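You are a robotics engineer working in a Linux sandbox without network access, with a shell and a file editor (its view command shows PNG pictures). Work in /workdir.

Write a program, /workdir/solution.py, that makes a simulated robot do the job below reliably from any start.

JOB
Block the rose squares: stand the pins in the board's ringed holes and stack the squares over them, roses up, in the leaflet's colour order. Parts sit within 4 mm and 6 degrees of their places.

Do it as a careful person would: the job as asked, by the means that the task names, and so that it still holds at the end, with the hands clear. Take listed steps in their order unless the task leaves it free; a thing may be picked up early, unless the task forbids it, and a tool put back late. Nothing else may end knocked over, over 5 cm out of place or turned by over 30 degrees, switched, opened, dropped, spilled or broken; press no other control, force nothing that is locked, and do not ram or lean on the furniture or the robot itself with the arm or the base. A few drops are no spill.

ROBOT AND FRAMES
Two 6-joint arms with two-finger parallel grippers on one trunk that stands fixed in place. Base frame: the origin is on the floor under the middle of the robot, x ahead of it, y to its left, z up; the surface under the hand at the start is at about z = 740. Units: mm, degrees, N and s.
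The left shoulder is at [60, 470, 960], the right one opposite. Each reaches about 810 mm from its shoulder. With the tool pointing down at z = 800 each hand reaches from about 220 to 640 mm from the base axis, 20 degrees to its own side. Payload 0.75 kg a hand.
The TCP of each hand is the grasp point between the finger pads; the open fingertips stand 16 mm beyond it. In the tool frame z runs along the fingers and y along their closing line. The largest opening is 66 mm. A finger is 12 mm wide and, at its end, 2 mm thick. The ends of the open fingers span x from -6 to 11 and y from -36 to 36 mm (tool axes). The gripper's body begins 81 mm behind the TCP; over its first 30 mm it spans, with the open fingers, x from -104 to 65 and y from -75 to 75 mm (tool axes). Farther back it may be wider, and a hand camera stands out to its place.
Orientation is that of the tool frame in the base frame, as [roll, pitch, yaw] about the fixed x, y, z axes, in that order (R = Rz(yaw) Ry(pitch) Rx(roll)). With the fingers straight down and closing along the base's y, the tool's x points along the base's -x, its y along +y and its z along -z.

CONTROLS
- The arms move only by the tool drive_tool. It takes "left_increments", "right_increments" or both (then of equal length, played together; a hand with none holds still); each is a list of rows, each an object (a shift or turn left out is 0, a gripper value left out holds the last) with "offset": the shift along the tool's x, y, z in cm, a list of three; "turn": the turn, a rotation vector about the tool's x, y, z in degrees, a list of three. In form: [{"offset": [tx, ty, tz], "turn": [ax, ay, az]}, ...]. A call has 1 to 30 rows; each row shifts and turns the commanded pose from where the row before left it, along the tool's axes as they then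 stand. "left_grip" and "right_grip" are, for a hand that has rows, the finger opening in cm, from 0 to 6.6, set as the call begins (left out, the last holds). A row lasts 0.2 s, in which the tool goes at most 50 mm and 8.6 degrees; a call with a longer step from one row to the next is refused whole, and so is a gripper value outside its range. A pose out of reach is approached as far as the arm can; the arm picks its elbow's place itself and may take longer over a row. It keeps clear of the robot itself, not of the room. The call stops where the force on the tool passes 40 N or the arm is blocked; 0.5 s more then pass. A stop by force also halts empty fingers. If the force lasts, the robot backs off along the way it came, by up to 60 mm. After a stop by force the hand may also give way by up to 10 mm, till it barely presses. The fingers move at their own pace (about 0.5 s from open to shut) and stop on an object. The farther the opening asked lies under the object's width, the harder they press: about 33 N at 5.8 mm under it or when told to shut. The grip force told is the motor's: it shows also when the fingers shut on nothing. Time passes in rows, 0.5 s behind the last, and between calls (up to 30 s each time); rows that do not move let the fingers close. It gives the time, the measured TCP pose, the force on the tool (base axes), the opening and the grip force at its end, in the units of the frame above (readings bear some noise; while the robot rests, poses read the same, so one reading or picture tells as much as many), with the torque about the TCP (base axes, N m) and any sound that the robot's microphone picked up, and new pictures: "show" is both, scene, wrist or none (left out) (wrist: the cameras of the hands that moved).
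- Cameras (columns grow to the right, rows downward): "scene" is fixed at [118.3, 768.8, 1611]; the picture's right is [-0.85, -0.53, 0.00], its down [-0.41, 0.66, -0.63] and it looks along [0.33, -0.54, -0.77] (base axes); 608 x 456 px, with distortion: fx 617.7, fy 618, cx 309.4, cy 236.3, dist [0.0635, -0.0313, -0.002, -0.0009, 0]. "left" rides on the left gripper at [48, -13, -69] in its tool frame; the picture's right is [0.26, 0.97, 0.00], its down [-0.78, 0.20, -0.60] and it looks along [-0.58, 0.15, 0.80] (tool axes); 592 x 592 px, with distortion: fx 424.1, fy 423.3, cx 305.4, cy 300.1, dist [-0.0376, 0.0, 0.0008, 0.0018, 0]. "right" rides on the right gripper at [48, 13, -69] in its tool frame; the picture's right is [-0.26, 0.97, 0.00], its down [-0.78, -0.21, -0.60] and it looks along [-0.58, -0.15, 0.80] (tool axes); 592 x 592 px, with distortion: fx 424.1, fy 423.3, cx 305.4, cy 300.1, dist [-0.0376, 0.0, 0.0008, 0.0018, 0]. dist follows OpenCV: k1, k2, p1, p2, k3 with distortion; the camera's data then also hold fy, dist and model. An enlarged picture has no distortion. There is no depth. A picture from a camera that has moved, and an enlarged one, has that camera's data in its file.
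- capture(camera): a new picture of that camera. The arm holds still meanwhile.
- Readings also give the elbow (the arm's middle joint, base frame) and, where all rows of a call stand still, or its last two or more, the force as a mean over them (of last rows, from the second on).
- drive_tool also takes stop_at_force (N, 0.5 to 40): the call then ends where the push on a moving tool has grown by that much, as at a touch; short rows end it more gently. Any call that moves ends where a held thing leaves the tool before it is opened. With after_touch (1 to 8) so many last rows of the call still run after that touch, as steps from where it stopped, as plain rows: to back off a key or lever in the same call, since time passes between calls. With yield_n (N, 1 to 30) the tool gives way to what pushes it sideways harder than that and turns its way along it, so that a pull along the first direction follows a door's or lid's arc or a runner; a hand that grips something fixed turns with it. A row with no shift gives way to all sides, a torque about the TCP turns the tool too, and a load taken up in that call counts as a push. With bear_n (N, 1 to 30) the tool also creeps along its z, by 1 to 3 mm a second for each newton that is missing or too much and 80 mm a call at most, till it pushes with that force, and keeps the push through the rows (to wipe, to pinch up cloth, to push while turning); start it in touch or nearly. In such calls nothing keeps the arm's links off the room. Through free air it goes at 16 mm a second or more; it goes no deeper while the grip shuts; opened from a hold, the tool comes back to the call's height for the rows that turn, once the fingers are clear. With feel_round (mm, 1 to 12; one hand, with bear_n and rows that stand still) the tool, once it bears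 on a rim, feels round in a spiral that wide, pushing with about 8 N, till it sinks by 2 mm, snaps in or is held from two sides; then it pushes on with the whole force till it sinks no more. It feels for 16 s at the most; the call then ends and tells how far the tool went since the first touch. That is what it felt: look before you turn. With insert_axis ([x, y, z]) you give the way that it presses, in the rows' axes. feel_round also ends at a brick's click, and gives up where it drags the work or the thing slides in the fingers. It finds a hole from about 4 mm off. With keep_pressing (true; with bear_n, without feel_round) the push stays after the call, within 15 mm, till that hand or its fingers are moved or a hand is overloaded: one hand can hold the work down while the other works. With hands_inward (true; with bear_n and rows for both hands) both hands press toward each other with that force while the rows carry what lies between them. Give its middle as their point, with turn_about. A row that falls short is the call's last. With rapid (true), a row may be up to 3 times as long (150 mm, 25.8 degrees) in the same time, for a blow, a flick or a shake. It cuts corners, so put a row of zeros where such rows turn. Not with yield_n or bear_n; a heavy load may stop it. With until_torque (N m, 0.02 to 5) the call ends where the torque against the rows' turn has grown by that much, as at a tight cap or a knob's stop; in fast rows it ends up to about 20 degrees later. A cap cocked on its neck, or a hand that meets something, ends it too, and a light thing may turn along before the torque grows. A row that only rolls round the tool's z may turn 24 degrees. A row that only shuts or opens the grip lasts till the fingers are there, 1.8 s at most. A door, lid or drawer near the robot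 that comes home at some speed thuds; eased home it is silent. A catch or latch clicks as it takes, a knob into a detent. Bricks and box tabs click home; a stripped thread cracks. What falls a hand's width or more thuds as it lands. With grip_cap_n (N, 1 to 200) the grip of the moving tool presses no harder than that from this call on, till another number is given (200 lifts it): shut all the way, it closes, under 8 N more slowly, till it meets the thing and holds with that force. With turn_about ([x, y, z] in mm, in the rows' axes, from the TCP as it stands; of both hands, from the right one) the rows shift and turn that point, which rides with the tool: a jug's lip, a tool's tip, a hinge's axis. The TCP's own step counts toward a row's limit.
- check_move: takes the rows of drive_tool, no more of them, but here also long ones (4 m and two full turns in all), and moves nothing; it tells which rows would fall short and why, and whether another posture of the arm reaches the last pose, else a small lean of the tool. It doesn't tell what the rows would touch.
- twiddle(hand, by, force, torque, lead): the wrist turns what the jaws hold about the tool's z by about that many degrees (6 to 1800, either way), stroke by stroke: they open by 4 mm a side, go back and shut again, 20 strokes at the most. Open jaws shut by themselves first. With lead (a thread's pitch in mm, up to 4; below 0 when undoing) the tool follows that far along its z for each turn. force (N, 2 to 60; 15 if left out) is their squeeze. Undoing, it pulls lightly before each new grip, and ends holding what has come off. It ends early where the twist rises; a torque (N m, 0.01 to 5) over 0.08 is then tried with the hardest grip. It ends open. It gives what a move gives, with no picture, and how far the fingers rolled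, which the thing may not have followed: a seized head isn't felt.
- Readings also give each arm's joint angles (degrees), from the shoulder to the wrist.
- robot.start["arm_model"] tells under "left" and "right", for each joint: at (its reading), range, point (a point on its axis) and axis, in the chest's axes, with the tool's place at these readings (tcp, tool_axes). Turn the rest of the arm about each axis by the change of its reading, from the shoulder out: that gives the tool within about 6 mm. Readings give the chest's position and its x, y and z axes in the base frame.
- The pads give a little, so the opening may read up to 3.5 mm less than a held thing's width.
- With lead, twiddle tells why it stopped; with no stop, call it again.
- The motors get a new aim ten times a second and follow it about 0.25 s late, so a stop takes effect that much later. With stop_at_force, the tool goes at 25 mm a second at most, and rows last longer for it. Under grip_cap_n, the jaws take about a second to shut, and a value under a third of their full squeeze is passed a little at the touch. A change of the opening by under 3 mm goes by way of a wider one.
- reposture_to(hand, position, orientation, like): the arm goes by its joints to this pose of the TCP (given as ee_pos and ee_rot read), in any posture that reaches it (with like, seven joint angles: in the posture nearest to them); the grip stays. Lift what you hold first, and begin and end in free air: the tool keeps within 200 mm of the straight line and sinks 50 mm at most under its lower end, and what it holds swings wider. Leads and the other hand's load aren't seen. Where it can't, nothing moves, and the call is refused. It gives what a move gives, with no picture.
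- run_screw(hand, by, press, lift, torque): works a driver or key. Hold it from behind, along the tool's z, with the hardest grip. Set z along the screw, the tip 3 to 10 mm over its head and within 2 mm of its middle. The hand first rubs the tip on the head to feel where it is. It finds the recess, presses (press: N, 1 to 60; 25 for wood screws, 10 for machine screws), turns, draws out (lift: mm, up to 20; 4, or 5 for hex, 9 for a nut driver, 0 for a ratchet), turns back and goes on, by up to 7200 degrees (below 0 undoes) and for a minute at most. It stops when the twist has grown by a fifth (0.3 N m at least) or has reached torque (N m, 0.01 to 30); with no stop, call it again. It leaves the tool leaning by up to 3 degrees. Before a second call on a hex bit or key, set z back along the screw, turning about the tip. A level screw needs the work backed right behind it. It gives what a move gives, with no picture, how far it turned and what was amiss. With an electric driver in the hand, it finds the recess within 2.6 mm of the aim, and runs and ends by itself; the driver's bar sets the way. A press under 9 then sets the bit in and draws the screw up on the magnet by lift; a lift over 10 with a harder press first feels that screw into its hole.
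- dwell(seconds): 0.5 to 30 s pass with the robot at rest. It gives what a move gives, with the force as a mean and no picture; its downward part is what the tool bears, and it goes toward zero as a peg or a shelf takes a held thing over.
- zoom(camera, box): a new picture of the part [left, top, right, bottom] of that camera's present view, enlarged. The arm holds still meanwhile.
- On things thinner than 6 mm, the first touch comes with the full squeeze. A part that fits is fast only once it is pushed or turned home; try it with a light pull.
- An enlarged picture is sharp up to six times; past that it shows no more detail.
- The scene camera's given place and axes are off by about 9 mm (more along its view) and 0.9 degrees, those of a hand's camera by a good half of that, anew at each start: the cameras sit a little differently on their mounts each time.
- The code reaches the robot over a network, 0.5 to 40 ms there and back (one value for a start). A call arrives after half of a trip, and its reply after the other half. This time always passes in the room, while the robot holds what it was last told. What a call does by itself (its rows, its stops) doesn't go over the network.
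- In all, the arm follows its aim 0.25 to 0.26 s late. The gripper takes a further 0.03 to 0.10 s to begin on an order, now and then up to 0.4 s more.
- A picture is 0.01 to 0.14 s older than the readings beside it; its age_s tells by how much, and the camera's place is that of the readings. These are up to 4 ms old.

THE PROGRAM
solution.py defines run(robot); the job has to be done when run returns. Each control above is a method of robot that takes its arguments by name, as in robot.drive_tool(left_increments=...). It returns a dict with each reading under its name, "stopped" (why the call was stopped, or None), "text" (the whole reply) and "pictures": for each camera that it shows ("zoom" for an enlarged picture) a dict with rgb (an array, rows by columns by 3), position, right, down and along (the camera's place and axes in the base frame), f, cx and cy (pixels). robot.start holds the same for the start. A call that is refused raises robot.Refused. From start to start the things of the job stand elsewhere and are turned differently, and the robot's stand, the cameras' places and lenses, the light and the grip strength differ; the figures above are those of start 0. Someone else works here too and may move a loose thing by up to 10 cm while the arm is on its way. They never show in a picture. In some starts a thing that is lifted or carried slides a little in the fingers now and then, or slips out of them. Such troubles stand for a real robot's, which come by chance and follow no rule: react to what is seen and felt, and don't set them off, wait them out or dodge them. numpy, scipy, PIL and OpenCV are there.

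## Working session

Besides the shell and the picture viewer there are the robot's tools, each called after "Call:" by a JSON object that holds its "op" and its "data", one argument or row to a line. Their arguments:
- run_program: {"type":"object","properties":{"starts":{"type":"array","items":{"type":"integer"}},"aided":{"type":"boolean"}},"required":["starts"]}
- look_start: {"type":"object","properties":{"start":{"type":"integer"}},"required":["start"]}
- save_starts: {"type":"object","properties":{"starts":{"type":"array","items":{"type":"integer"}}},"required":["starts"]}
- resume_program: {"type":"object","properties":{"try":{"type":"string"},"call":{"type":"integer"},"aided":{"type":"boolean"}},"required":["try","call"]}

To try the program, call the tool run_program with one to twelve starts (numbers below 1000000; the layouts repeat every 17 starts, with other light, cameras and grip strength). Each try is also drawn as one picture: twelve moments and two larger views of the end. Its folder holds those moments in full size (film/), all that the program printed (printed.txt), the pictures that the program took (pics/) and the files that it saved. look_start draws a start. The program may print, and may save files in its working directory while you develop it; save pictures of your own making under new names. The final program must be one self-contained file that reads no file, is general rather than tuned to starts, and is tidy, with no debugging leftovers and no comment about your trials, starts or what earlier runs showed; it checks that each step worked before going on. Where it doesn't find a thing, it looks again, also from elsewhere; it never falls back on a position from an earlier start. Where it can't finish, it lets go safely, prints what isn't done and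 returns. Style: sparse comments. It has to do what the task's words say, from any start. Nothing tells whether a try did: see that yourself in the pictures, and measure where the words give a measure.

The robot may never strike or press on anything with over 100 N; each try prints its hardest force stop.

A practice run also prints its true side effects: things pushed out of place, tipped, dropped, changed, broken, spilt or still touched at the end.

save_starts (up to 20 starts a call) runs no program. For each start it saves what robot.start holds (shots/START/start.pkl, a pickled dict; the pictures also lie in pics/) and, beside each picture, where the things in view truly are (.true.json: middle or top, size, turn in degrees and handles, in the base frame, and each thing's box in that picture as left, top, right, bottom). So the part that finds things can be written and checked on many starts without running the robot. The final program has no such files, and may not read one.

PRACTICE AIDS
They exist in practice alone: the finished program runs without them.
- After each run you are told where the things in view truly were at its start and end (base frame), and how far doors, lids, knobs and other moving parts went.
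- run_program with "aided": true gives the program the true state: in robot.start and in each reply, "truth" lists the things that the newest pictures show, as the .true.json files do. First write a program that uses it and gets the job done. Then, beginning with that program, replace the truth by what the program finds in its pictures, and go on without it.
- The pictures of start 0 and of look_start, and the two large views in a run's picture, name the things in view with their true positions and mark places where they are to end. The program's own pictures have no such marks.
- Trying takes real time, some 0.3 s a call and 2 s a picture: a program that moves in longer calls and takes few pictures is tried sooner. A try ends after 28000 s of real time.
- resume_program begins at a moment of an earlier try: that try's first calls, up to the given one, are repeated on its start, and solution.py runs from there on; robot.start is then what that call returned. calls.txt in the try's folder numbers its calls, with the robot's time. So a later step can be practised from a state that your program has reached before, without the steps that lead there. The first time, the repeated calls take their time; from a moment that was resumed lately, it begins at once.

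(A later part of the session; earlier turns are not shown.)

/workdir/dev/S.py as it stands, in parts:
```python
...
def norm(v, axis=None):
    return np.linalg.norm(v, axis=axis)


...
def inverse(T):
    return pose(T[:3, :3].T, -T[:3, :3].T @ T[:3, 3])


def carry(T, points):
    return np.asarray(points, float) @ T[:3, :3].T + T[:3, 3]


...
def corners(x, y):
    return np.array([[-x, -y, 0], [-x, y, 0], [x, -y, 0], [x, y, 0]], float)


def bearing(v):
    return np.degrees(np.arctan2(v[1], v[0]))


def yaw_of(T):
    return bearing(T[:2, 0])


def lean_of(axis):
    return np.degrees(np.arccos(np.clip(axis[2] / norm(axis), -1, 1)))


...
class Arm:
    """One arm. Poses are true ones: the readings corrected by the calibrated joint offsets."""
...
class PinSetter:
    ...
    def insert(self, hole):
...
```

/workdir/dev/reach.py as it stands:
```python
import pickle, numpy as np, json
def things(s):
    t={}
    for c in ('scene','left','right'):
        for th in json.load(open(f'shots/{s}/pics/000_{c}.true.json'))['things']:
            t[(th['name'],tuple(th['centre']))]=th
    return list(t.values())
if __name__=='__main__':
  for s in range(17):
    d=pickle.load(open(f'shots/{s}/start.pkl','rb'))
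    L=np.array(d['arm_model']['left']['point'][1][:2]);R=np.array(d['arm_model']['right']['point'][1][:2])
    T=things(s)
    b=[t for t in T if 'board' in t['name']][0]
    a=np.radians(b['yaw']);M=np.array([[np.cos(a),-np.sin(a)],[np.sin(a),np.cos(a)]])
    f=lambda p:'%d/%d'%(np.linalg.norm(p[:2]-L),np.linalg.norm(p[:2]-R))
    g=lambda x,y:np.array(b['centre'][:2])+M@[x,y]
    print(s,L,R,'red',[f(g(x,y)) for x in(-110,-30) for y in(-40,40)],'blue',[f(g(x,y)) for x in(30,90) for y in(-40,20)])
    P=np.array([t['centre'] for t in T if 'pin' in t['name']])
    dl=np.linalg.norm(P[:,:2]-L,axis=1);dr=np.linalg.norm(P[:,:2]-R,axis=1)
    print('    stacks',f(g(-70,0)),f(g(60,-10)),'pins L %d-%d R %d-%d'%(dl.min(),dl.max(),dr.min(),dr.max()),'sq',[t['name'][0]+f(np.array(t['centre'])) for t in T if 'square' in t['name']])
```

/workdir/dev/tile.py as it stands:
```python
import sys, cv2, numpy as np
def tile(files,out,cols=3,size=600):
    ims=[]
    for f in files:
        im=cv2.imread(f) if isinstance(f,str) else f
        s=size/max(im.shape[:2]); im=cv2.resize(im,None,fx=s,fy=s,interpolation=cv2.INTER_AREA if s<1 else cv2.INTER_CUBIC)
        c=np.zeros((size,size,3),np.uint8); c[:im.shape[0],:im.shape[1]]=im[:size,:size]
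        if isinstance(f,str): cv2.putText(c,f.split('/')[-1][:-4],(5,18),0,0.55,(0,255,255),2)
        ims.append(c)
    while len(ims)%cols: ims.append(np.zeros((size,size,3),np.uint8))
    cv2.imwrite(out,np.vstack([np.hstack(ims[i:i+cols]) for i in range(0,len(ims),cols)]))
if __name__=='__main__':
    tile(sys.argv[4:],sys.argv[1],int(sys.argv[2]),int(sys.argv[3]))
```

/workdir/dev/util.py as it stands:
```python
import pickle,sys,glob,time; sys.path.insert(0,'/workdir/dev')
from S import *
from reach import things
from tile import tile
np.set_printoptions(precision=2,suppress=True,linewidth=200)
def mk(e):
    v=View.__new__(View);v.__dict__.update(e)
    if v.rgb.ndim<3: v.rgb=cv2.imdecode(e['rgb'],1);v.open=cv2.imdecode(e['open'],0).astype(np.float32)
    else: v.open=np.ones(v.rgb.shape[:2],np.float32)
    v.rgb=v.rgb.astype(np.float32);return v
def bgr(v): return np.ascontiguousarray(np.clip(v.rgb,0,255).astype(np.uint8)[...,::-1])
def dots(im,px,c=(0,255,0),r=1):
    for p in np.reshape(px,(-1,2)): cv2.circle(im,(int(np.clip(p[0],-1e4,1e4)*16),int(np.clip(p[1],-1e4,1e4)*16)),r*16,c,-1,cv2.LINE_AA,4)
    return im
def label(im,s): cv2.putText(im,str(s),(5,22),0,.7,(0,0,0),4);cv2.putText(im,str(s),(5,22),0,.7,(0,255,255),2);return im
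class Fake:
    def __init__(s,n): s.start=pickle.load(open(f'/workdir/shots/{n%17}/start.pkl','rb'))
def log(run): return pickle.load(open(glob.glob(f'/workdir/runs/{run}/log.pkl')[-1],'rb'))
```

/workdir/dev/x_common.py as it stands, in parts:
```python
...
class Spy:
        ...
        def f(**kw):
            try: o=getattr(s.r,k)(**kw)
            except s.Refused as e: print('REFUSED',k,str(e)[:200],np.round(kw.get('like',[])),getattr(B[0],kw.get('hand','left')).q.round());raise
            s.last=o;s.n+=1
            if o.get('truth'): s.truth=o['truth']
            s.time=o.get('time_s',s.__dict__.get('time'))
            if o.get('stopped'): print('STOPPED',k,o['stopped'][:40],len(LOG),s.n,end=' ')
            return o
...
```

```bash
cd /workdir; cat > dev/t_m.py <<'E'
from util import *
M=pickle.load(open(glob.glob('/workdir/runs/%s/moves.pkl'%sys.argv[1])[0],'rb'));a=Arm(Fake(0),'left')
for i,m in enumerate(M):
    if int(sys.argv[2])<=m['log']<=int(sys.argv[3]):
        print(i,m['log'],'goal',carry(m['T'],m['about']).round().astype(int),'e',m['e'].round(1),'q',m['q'].round(1),'cmd-q',(m['cmd']-m['q']).round(1),'F',np.round(m['F']).astype(int),'w %.0f'%m['w'][1],'' if m['k'].get('free',1) else 'nf')
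E
python3 dev/t_m.py 043_start83 130 133 | cut -c1-210 | head -48; python3 dev/t_seat.py 043 | head -8
```

```text
262 130 goal [616  65 841] e [ 0.5 -0.   2.1] q [ 34.6  55.3  43.5   7.6  49.3 -27.7] cmd-q [ 0.  -1.6 -0.4  0.1 -0.1 -0. ] F [-4  3 -2] w 36 
263 130 goal [616  65 841] e [-0.   0.6 -1.5] q [ 34.6  55.7  43.3   7.5  49.6 -27.7] cmd-q [ 0.1 -2.  -0.3  0.  -0.4  0. ] F [ 14 -10  -1] w 36 
264 130 goal [616  65 841] e [-0.4  0.9 -1.2] q [ 34.6  55.1  44.4   7.3  48.7 -27.5] cmd-q [ 0.  -1.5 -1.3  0.2  0.5 -0.1] F [ 19 -12  -1] w 36 
265 130 goal [616  65 830] e [0.1 0.3 4. ] q [ 34.6  55.7  44.5   7.6  48.  -28. ] cmd-q [ 0.  -1.3 -0.6  0.1 -0.3  0. ] F [-18  12  -3] w 36 nf
266 131 goal [616  65 841] e [ 1.  -1.4  8. ] q [ 34.8  57.5  37.4   6.4  54.9 -27.1] cmd-q [-0.1 -1.3 -0.1  0.3 -0.4 -0.1] F [ 6 -4  2] w 36 
267 131 goal [616  65 841] e [-0.5  0.4 -6.4] q [ 34.6  58.3  38.3   7.   54.1 -27.4] cmd-q [ 0.1 -2.1 -0.9 -0.3  0.4  0.3] F [ 2  0 -5] w 36 
268 131 goal [616  65 841] e [0.2 1.  2.9] q [ 34.6  57.3  38.6   6.6  54.3 -27.1] cmd-q [ 0.1 -1.1 -1.2  0.1  0.3 -0. ] F [-6  4 -2] w 36 
269 131 goal [616  65 841] e [0.4 1.3 3.1] q [ 34.7  57.7  37.7   6.3  55.1 -26.9] cmd-q [ 0.1 -1.4 -0.4  0.4 -0.4 -0.2] F [-16  12  -3] w 36 
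270 131 goal [616  65 841] e [-0.1  0.8  1. ] q [ 34.7  57.8  37.8   6.6  54.9 -27.1] cmd-q [ 0.1 -1.6 -0.5  0.1 -0.3 -0. ] F [-19  12  -4] w 36 
271 131 goal [616  65 830] e [ 0.1 -1.3  3.7] q [ 34.8  58.4  38.4   6.8  53.4 -27.3] cmd-q [-0.  -1.6 -0.  -0.  -0.5 -0. ] F [-7  5 -1] w 36 nf
272 132 goal [616  63 841] e [-0.6  1.7 -4.1] q [ 35.   62.3  29.    5.4  61.8 -25.9] cmd-q [ 0.1 -1.5 -1.6  0.1  0.4 -0.1] F [-15  10  -4] w 36 
273 132 goal [616  63 841] e [ 1.1 -0.3  8.2] q [ 35.   62.2  27.2   5.4  62.9 -26.1] cmd-q [ 0.1 -1.3  0.2  0.1 -0.7  0. ] F [-4  3  2] w 36 
274 132 goal [616  63 841] e [ 0.6 -0.3  3.6] q [ 35.   62.5  27.5   5.4  62.6 -26. ] cmd-q [ 0.  -1.6 -0.   0.1 -0.5 -0. ] F [-22  16  -3] w 36 
275 132 goal [616  63 841] e [-1.1  0.2 -6.3] q [ 35.1  63.   28.    5.4  62.2 -26. ] cmd-q [ 0.  -2.1 -0.5  0.  -0.1 -0. ] F [ 8 -6 -2] w 36 
276 132 goal [616  63 841] e [ 0.3 -0.7 -1.6] q [ 35.1  63.1  27.2   5.4  62.5 -26. ] cmd-q [ 0.  -2.2  0.3  0.  -0.4 -0.1] F [10 -8 -1] w 36 
277 132 goal [616  63 830] e [ 0.2 -0.4  4.7] q [ 35.   62.3  29.9   5.7  60.4 -26.6] cmd-q [ 0.1 -1.2 -0.5 -0.1 -0.3  0.3] F [-16  12  -1] w 36 nf
278 133 goal [616  67 841] e [ 1.9 -3.6 29.7] q [ 35.2  66.4  14.6   4.   71.8 -25.6] cmd-q [-0.1  1.7 -2.3 -0.   1.   0.5] F [-2  3  8] w 36 
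279 133 goal [616  67 841] e [ 3.1 -1.  42.1] q [ 35.   63.8  17.5   3.9  70.8 -25.2] cmd-q [-0.  -1.6 -0.5  0.1 -0.1 -0. ] F [-7  5 -2] w 36 
280 133 goal [614  66 908] e [-4.4  3.3 -1.6] q [ 35.   63.8  17.3   3.9  72.7 -24.9] cmd-q [-0.  -1.6 -0.5  0.1 -0.1 -0. ] F [ 4 -2  1] w 36 nf
281 133 goal [494 488 891] e [ 13.8 -53.6  -0. ] q [   3.5   52.6   46.1    2.8  118.8 -173.8] cmd-q [ -1.6  -4.6   7.3 -12.9  -2.6 -21.8] F [31 -2 -1] w 36 
282 133 goal [490 490 750] e [ 21.1 -56.   15.6] q [   3.4   61.7   47.8    3.2  107.3 -173.7] cmd-q [ -1.6  -3.1   8.3 -12.5  -4.2 -19.7] F [7 0 4] w 36 
283 133 goal [490 490 750] e [ 14.8 -52.1   3.5] q [   3.1   62.9   48.4    2.8  107.  -173.9] cmd-q [ -1.4  -4.4   7.7 -12.1  -3.9 -19.5] F [ 1  0 -2] w 36 
284 133 goal [509 436 877] e [ 29.3 -44.3   4.8] q [   3.8   60.3   32.3   15.5  120.1 -150.3] cmd-q [ -0.8  -7.4  13.4 -12.6  -2.1 -23.2] F [17 -1  0] w 36 nf
285 133 goal [494 458 891] e [ 75.5 -85.9  16.6] q [   3.9   65.7   14.4   22.   122.2 -135.6] cmd-q [  0.8 -17.4  38.2 -30.   -5.3 -57. ] F [-22  -2   0] w 36 
286 133 goal [490 460 750] e [ 79.2 -87.5 134. ] q [   3.7   65.9   14.    22.7  122.4 -132.9] cmd-q [  1.1  -7.1  41.4 -30.1 -18.6 -57.9] F [-14  -1   2] w 36 
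287 133 goal [490 460 750] e [ 80.6 -85.8 136.2] q [   3.4   67.    11.2   23.4  123.4 -130.2] cmd-q [  1.5  -8.2  44.2 -30.9 -19.7 -60.6] F [0 0 2] w 36 
288 133 goal [572 374 911] e [0.5 0.5 0.6] q [   3.    65.8   13.8   24.1  122.1 -128.2] cmd-q [ 0.4 -0.5 -2.6 -0.8  1.1 -2.3] F [-6  0  1] w 36 nf
289 133 goal [495 491 891] e [-5.9 -0.4 -3.9] q [  -9.2   47.2   58.8   15.2  112.5 -156.9] cmd-q [ 0.5 -0.7 -2.8 -1.1  1.1 -2.2] F [18  4  0] w 36 
290 133 goal [490 490 750] e [-11.7  -5.5  -4.7] q [  -8.7   57.8   62.4   14.1   99.2 -160.3] cmd-q [ 0.  -0.5 -3.9 -1.2  1.5 -2.1] F [ 6  0 -3] w 36 
291 133 goal [490 490 750] e [-13.8  -3.9  -4.2] q [  -8.9   57.8   62.4   14.    99.7 -160.5] cmd-q [ 0.2 -0.5 -4.  -1.1  1.1 -1.9] F [-2  0 -2] w 36 
292 133 goal [482 488 877] e [-7.2 -4.1 -2.1] q [  -9.    46.1   64.4   16.   110.  -155.6] cmd-q [ 0.2 -0.4 -3.  -1.5  1.  -2.4] F [10  1  0] w 36 nf
293 133 goal [493 487 891] e [-18.1  -7.  -13.3] q [  -2.9   49.9   57.1    3.8  117.4 -173.6] cmd-q [  8.2  -5.2   2.4 -21.6  -6.8 -33.7] F [-24  -1   0] w 36 
294 133 goal [490 490 750] e [-41.7 -19.4 -12.9] q [  -2.6   59.7   63.2    5.2  103.9 -173.7] cmd-q [  8.   -4.1  -1.3 -22.1  -6.1 -29.6] F [-21   0  11] w 36 
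295 133 goal [490 490 750] e [-35.3 -20.6 -13.1] q [  -2.2   60.2   61.7    4.8  104.  -174. ] cmd-q [  7.6  -4.6   0.2 -21.7  -6.3 -29.3] F [9 0 5] w 36 
296 133 goal [462 469 877] e [ -4.  -29.  -22.1] q [  -8.8   45.1   74.7   27.6  103.6 -141.7] cmd-q [  6.8   1.2 -12.8 -23.   12.3 -31.8] F [11  2  0] w 36 nf
297 133 goal [493 457 891] e [  2.3  -4.9 -18. ] q [  -0.4   57.1   44.7    7.3  123.8 -169.7] cmd-q [  8.9 -11.7  13.2 -23.4 -11.7 -34.8] F [7 0 4] w 36 
298 133 goal [490 460 750] e [-13.3 -13.2 -12.8] q [   0.1   64.8   51.7    6.8  108.8 -171.3] cmd-q [  8.5  -8.5   8.7 -22.   -9.7 -29.7] F [8 1 6] w 36 
299 133 goal [490 460 750] e [-14.2 -13.  -14.2] q [   0.2   64.9   51.7    6.7  108.8 -171.3] cmd-q [  8.5  -8.7   8.7 -21.9  -9.7 -29.8] F [19  1  8] w 36 
300 133 goal [483 447 877] e [  6.4 -10.2 -26.2] q [  -7.8   51.4   62.8   28.7  107.9 -138.3] cmd-q [  8.2  -0.3 -10.6 -21.9  12.2 -32.1] F [13  3  1] w 36 nf
301 133 goal [495 461 891] e [ -4.1  -7.6 -29. ] q [ -11.7   41.1   76.5   31.2   93.4 -127.6] cmd-q [  6.4   4.2 -18.7 -15.7  18.5 -28.9] F [15  2 -2] w 36 
302 133 goal [490 460 750] e [-18.5 -15.2 -12.5] q [ -12.1   50.3   81.8   32.9   81.2 -138.5] cmd-q [  6.8   6.  -21.5 -18.4  17.9 -21.7] F [ 8  6 12] w 36 
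303 133 goal [490 460 750] e [-13.7 -19.1 -13.6] q [ -11.8   50.7   81.2   33.8   80.8 -138.6] cmd-q [  6.5   5.6 -21.  -19.3  18.3 -21.7] F [16  3  7] w 36 
304 133 goal [481 446 877] e [  7.6 -13.  -19.7] q [ -13.2   28.3  101.5   47.3   65.9 -108.6] cmd-q [  1.9   7.5 -20.5 -14.7  26.1 -23.3] F [6 2 2] w 36 nf
305 133 goal [494 492 891] e [-27.6 -16.9 -30.8] q [ -16.8   33.7   90.6   34.5   83.5 -123.8] cmd-q [  5.2   9.2 -27.8 -14.1  23.6 -25.3] F [17  5 -6] w 36 
306 133 goal [490 490 750] e [-42.9 -30.1 -11.5] q [ -16.6   43.9   95.5   37.8   71.7 -136.7] cmd-q [  5.1  10.2 -30.4 -18.4  22.8 -17.2] F [4 0 9] w 36 
307 133 goal [490 490 750] e [-37.4 -34.2 -12.8] q [ -16.1   44.3   94.9   38.7   71.2 -136.3] cmd-q [  4.6   9.8 -29.9 -19.4  23.4 -17.7] F [12 -2  5] w 36 
308 133 goal [457 461 897] e [  5.  -32.4 -13.4] q [-12.5  16.3 114.1  49.6  56.7 -98.1] cmd-q [ -3.1   9.9 -20.4 -13.7  28.3 -27.9] F [-7 -1  4] w 36 
teal   4 seen [-0.6  0.  -2.4]+-[0.5 0.4 0.4] hand [-0.1  0.1  0. ]+-[0.5 0.4 0.9] goal [-0.1 -0.1  3.7]+-[0.2 0.1 1.2] true [-0.6 -0.3]+-[0.3 0.5] max 1.3 1.1
blue   4 seen [-1.3 -0.1 -3.1]+-[0.6 0.4 0.5] hand [ 0.   0.  -0.4]+-[0.2 0.3 0.5] goal [-0.1 -0.  29.6]+-[0.1 0.1 8.3] true [-1.6 -0.2]+-[0.6 0.5] max 2.1 2.4
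yellow 4 seen [-0.6  0.1 -1.1]+-[0.4 0.3 0.4] hand [-0.1  0.3  0.4]+-[0.3 0.3 0.6] goal [-0.  -0.2  2.8]+-[0.4 0.1 0.3] true [-1.   0.1]+-[0.7 0.5] max 1.2 1.9
orange 3 seen [-0.5 -0.1 -2.3]+-[0.1 0.3 0.3] hand [0.2 0.4 0.2]+-[0.1 0.2 0.5] goal [ 0.  -0.1 14.2]+-[0.1 0.1 8. ] true [-0.8 -0.3]+-[0.6 0.1] max 0.6 1.4
purple 3 seen [-0.4 -0.1 -1.2]+-[0.4 0.6 0.3] hand [ 0.3 -0.1  0. ]+-[0.4 0.5 0.2] goal [0.3 0.  2.7]+-[0.1 0.2 0.2] true [-1.  -0.3]+-[0.3 0.9] max 1.2 1.8
green  3 seen [-0.9 -0.3 -2.5]+-[0.2 0.  0.5] hand [0.1 0.1 0.2]+-[0.4 0.1 0.7] goal [0.1 0.2 4.9]+-[0.1 0.2 1. ] true [-1.3 -0.3]+-[0.6 0.4] max 1.2 2.4
pink   3 seen [ 0.1 -1.  -0.1]+-[0.3 1.1 0.8] hand [ 0.2 -0.3  0.1]+-[0.2 0.2 0.6] goal [-0.1  0.1  2.9]+-[0.3 0.4 0.3] true [-0.7 -1.3]+-[0.5 1.8] max 2.5 3.7
seen-true [0.37 0.15] [0.46 0.51]
```

View /workdir/runs/043_start83/film.png

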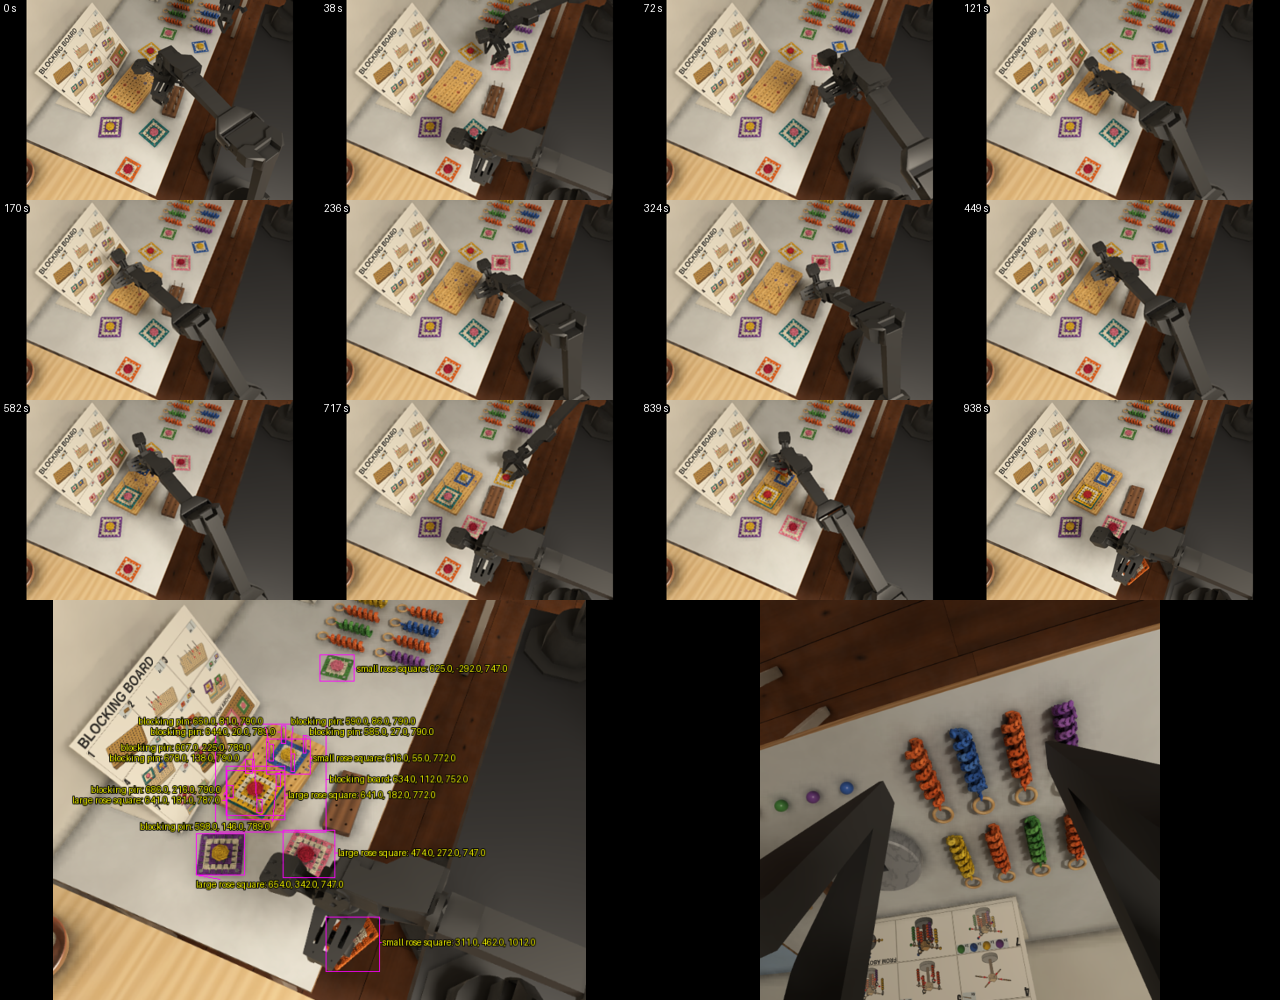

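```bash
cd /workdir; cat dev/v9.py; python3 dev/v9.py 043_start83 "[125,126,128,129,130,131]" 3 560
```

```text
from util import *
L=log(sys.argv[1]);ims=[];SQ={s.name:s for s in leaflet_order()}
idx=eval(sys.argv[2]);idx=[i for i,e in enumerate(L) if e['tag']==idx] if isinstance(idx,str) else idx
for i in idx:
    e=L[i];v=mk(e);im=bgr(v);dots(im,v.pixels(carry(e['board'],np.vstack(list(RINGS.values()))+[0,0,STANDING])),(0,0,255),2)
    o=''
    for name,g,T,sup in e.get('fits',[]):
        if name not in SQ: continue
        dots(im,v.pixels(carry(g if T is None else T,SQ[name].points+[0,0,3])),(0,255,0) if T is not None else (255,0,255))
        o+=' %s %s %s'%(None if T is None else (T[:3,3]-g[:3,3]).round(1),None if T is None else turn_of(T@inverse(g)).round(1),sup)
    t=[(*map(int,t['centre']),t['yaw'],t['tilt']) for t in e['truth'] if 'square' in t['name'] and norm(t['centre'][:2]-e['tool'][:2,3])<40]
    print(i,o,t);ims.append(label(im,i))
tile(ims,'dev/t.png',int(sys.argv[3]),int(sys.argv[4]))
125  []
126  []
128  [2.5 0.3 0.7] [-0.   0.1 -0.2] [0.67, 0.67, 0.67, 0.62, 0.4, 0.3, 0.0, 0.23, 0.0, 0.0, 0.0, 0.0, 0.28, 0.0, 0.28, 0.0, 0.25, 0.0, 0.53, 0.56, 0.52, 0.41, 0.44, 0.0, 0.0, 0.0, 0.0] [(496, 480, 748, 84.0, 0)]
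129  [ 0.8 -1.3  0.1] [0.2 0.1 5. ] [0.67, 0.69, 0.64, 0.68, 0.0, 0.28, 0.0, 0.27, 0.0, 0.38, 0.39, 0.0, 0.38, 0.0, 0.0, 0.0, 0.0, 0.0, 0.5, 0.5, 0.4, 0.34, 0.39, 0.25, 0.0, 0.25, 0.0] [(616, 55, 772, -6.0, 0), (617, 53, 867, 89.0, 0)]
130  [ 0.  -0.2 -0.1] [-1.6 -1.4  0.4] [0.69, 0.69, 0.68, 0.68, 0.35, 0.42, 0.0, 0.26, 0.0, 0.53, 0.59, 0.0, 0.57, 0.0, 0.31, 0.0, 0.25, 0.0, 0.49, 0.56, 0.38, 0.39, 0.0, 0.34, 0.0, 0.26, 0.0] [(616, 55, 772, -6.0, 0), (614, 54, 844, 84.0, 10)]
131  [ 0.1 -0.2  0.1] [-1.9 -1.6  0.3] [0.72, 0.74, 0.72, 0.65, 0.37, 0.46, 0.0, 0.29, 0.0, 0.5, 0.6, 0.0, 0.58, 0.0, 0.36, 0.0, 0.24, 0.0, 0.52, 0.54, 0.44, 0.42, 0.0, 0.35, 0.0, 0.2, 0.0] [(616, 55, 772, -6.0, 0), (614, 52, 844, 84.0, 9)]
```

View /workdir/dev/t.png

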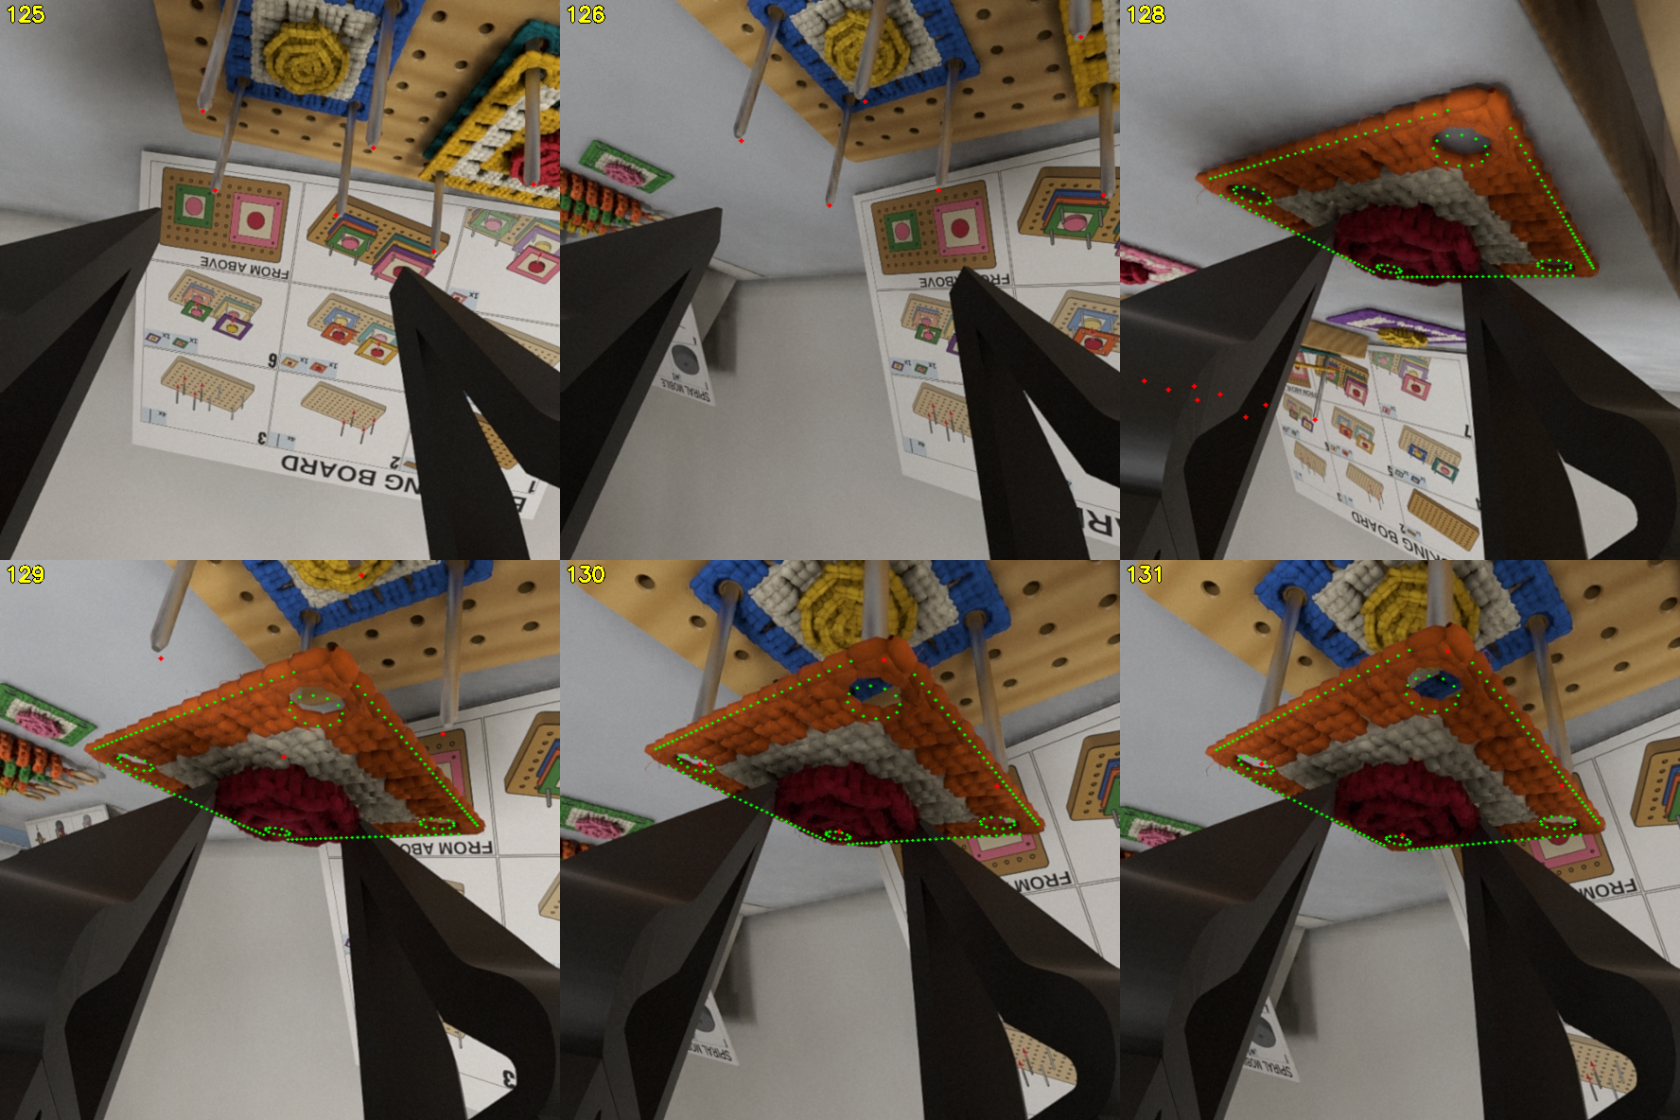

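```bash
cd /workdir; cat > /tmp/q.py <<'E'
import sys;sys.path.insert(0,'dev')
from util import *
L=log('043_start83')
for i in range(127,133):
    e=L[i];f=e['fits'][-1];T=f[2];t=[t for t in e['truth'] if 'small' in t['name'] and norm(t['centre'][:2]-e['tool'][:2,3])<40 and t['centre'][2]!=772]
    H=inverse(e['tool'])@T
    print(i,'hand tilt %.1f'%(180-lean_of(e['tool'][:3,2])),'sq',T[:3,3].round(1),'yaw %.1f lean %.1f dir %d'%(yaw_of(T),lean_of(T[:3,2]),bearing(T[:3,2])),'true',[(x['centre'],x['yaw'],x['tilt']) for x in t],'held',H[:3,3].round(1),'board',e['board'][:3,3].round(1))
    if i>128: print('    eyelets',carry(inverse(e['board'])@T,corners(30,30)).round(1).tolist())
print([(t['centre'],t['tilt']) for t in L[131]['truth'] if 'pin' in t['name'] or 'board' in t['name']])
E
python3 /tmp/q.py; python3 dev/t_m.py 043_start83 128 130 | cut -c1-170 | head -14
```

```text
127 hand tilt 39.9 sq [487.  487.8 735.8] yaw -4.9 lean 0.1 dir 8 true [([493.0, 479.0, 747.0], 84.0, 0)] held [30.1 -1.6 48. ] board [632.9 123.7 739.1]
128 hand tilt 40.2 sq [489.5 488.3 736.6] yaw -5.1 lean 0.2 dir 14 true [([496.0, 480.0, 748.0], 84.0, 0)] held [10.6  0.9 21.9] board [632.9 123.7 739.1]
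129 hand tilt 40.5 sq [618.2  63.3 857.3] yaw -0.7 lean 0.0 dir 51 true [([617.0, 53.0, 867.0], 89.0, 0)] held [ 9.4  0.8 22.9] board [632.9 123.7 739.1]
    eyelets [[93.9, -36.2, 118.3], [34.1, -41.2, 118.2], [88.9, 23.6, 118.2], [29.1, 18.6, 118.2]]
130 hand tilt 32.5 sq [615.9  65.  834.1] yaw -5.0 lean 10.0 dir -104 true [([614.0, 54.0, 844.0], 84.0, 10)] held [ 9.2  0.7 23. ] board [632.9 123.7 739.1]
    eyelets [[89.8, -40.9, 89.0], [30.7, -41.7, 99.3], [89.3, 19.1, 90.8], [30.2, 18.3, 101.1]]
131 hand tilt 30.5 sq [616.2  63.4 833.7] yaw -5.1 lean 9.6 dir -106 true [([614.0, 52.0, 844.0], 84.0, 9)] held [ 9.   0.7 23.1] board [632.9 123.7 739.1]
    eyelets [[91.4, -40.4, 88.7], [32.3, -41.2, 98.5], [91.0, 19.5, 90.7], [31.8, 18.8, 100.6]]
132 hand tilt 28.0 sq [616.   62.2 834.7] yaw -5.5 lean 9.1 dir -111 true [([613.0, 51.0, 845.0], 84.0, 9)] held [ 8.7  0.7 23.2] board [632.9 123.7 739.1]
    eyelets [[92.4, -40.7, 89.8], [33.1, -41.0, 98.9], [92.5, 19.2, 92.4], [33.2, 18.9, 101.5]]
[([634.0, 112.0, 752.0], 0), ([598.0, 146.0, 789.0], 0), ([678.0, 138.0, 790.0], 2), ([686.0, 217.0, 790.0], 1), ([607.0, 225.0, 789.0], 0), ([645.0, 19.0, 790.0], 2), ([650.0, 81.0, 790.0], 3), ([583.0, 27.0, 790.0], 2), ([590.0, 86.0, 790.0], 2)]
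253 128 goal [487 488 752] e [-0.9  2.1  1.3] q [ -19.9   33.5  116.6   71.2   39.9 -132.2] cmd-q [ 0.3 -0.9 -0.2  0.9 -0.1 -0.6] F [-6 -1  0] w 56 
254 128 goal [487 488 752] e [ 0.4  1.5 -0.3] q [ -19.8   33.8  116.5   72.    39.7 -132.4] cmd-q [ 0.1 -1.2 -0.1  0.3  0.1 -0.4] F [-1  0 -2] w 56 
255 128 goal [487 488 752] e [1.2 0.7 0.1] q [ -19.6   33.8  116.5   72.1   39.6 -132.7] cmd-q [-0.  -1.2 -0.1  0.2  0.2 -0.2] F [ 2  0 -3] w 56 
256 128 goal [487 488 746] e [1.3 0.4 3. ] q [ -19.6   34.3  116.5   73.1   39.4 -133.8] cmd-q [-0.  -0.7 -0.3  0.2  0.1 -0.3] F [-2 -1  2] w 56 nf
257 129 goal [485 492 772] e [0.9 0.2 0.3] q [ -19.6   32.3  116.6   70.9   40.2 -131.1] cmd-q [-0.1 -1.2 -0.1  0.4  0.1 -0.3] F [ 1 -2 -2] w 36 
258 129 goal [486 493 794] e [1.6 0.9 0.3] q [ -19.6   28.6  117.2   68.5   40.6 -126.6] cmd-q [ 0.  -1.3  0.1  0.4 -0.1 -0.2] F [ 6  2 -3] w 36 
259 129 goal [534 334 795] e [-0.6  1.4 -0.2] q [   5.1   31.7  110.4   76.5   28.1 -112.6] cmd-q [ 0.1 -1.2 -0.4  0.3  0.  -0.2] F [-3  0  0] w 36 
260 129 goal [534 336 873] e [0.6 0.9 0.3] q [  5.4  20.6 109.9  58.8  31.2 -90.1] cmd-q [ 0.2 -1.3 -0.3 -0.  -0.3  0.3] F [ 2 -1 -2] w 36 
261 129 goal [613  69 878] e [ 0.2 -0.2  2.4] q [ 32.4  50.1  54.1  19.9  38.6 -30.7] cmd-q [-0.  -1.7 -0.1  0.3 -0.6 -0.3] F [1 0 0] w 36 
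262 130 goal [616  65 841] e [ 0.5 -0.   2.1] q [ 34.6  55.3  43.5   7.6  49.3 -27.7] cmd-q [ 0.  -1.6 -0.4  0.1 -0.1 -0. ] F [-4  3 -2] w 36 
263 130 goal [616  65 841] e [-0.   0.6 -1.5] q [ 34.6  55.7  43.3   7.5  49.6 -27.7] cmd-q [ 0.1 -2.  -0.3  0.  -0.4  0. ] F [ 14 -10  -1] w 36 
264 130 goal [616  65 841] e [-0.4  0.9 -1.2] q [ 34.6  55.1  44.4   7.3  48.7 -27.5] cmd-q [ 0.  -1.5 -1.3  0.2  0.5 -0.1] F [ 19 -12  -1] w 36 
265 130 goal [616  65 830] e [0.1 0.3 4. ] q [ 34.6  55.7  44.5   7.6  48.  -28. ] cmd-q [ 0.  -1.3 -0.6  0.1 -0.3  0. ] F [-18  12  -3] w 36 nf
```

```bash
cd /workdir; python3 dev/v9.py 043_start84 "[161,162,163,164,165,166,167][-6:]" 3 500 | cut -c1-260; python3 dev/t_m.py 043_start84 166 167 | cut -c1-170
```

```text
162  [-0.   0.2  0.5] [-0.   0.  -0.1] [0.96] [(364, 222, 747, 149.0, 0)]
163  [ 1.3 -0.8  0.2] [-0.4  0.3  0.3] [0.97] [(365, 221, 748, 149.0, 0)]
164  [ 0.1 -0.1 -0. ] [0.1 0.1 0.1] [0.95] [(526, 143, 772, -84.0, 0), (526, 143, 787, -83.0, 0), (525, 142, 802, -84.0, 0), (523, 142, 864, -174.0, 0)]
165  [ 0.  -0.1  0.1] [-0.   0.  -0.1] [0.97] [(526, 143, 772, -84.0, 0), (526, 143, 787, -83.0, 0), (525, 142, 802, -84.0, 0), (526, 142, 836, -175.0, 8)]
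166  [-0.1  0.2 -0.1] [-0.1 -0.2  0.1] [0.92] [(526, 143, 772, -84.0, 0), (526, 143, 787, -83.0, 0), (525, 142, 802, -84.0, 0), (526, 143, 821, -174.0, 9)]
167  [-1.5 -2.5  1.4] [-0.5  1.2  0.2] [0.88] [(526, 143, 772, -84.0, 0), (526, 143, 787, -83.0, 0), (525, 142, 802, -84.0, 0), (524, 140, 817, -173.0, 0)]
324 166 goal [533 154 829] e [ 1.3 -1.1  2. ] q [34.7 46.5 57.2 -3.1 70.1 33.5] cmd-q [-0.  -1.7  0.3  0.1 -0.5 -0.1] F [ 3 -2  0] w 36 
325 166 goal [533 154 829] e [ 0.1 -0.2 -0.5] q [34.7 46.4 57.8 -3.1 69.7 33.5] cmd-q [-0.  -1.6 -0.3  0.1 -0.1 -0.1] F [-5  3 -3] w 36 
326 166 goal [533 154 817] e [-0.9  0.5 -5.5] q [34.7 47.7 58.6 -3.1 68.1 33.4] cmd-q [ 0.  -2.1 -0.3  0.1 -0.2  0. ] F [ 3 -1 -4] w 36 nf
327 167 goal [533 154 816] e [ 1.1 -0.2  0.4] q [ 37.1  42.4  68.9 -10.8  56.9  39.4] cmd-q [ 0.  -1.5 -0.3  0.1 -0.   0. ] F [ 7 -5  0] w 36 nf
328 167 goal [533 154 811] e [-0.7  0.4 -2.4] q [ 37.1  43.   69.2 -10.7  56.6  39.6] cmd-q [ 0.1 -1.7 -0.3 -0.1 -0.3  0. ] F [-2  1 -2] w 36 nf
329 167 goal [533 154 811] e [-0.5 -0.9  0.8] q [ 37.2  42.5  69.5 -10.8  56.2  39.8] cmd-q [-0.1 -1.2 -0.7  0.   0.1 -0.3] F [ 1  0 -2] w 36 nf
330 167 goal [533 154 811] e [-0.8 -0.2 -1.6] q [ 37.2  42.9  69.2 -10.8  56.6  39.7] cmd-q [-0.  -1.6 -0.3 -0.  -0.3 -0.1] F [ 3 -2 -1] w 36 nf
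331 167 goal [533 154 811] e [-0.1 -0.3  0.4] q [ 37.1  42.6  69.4 -10.8  56.3  39.6] cmd-q [ 0.  -1.3 -0.5 -0.  -0.  -0.1] F [-3  4 -2] w 36 nf
332 167 goal [533 154 855] e [ 0.3 -0.2 -0.3] q [ 37.1  39.6  66.3 -10.3  62.3  38.6] cmd-q [-0.  -1.5 -0.5  0.2 -0.  -0.3] F [-1  1 -1] w 46 
```

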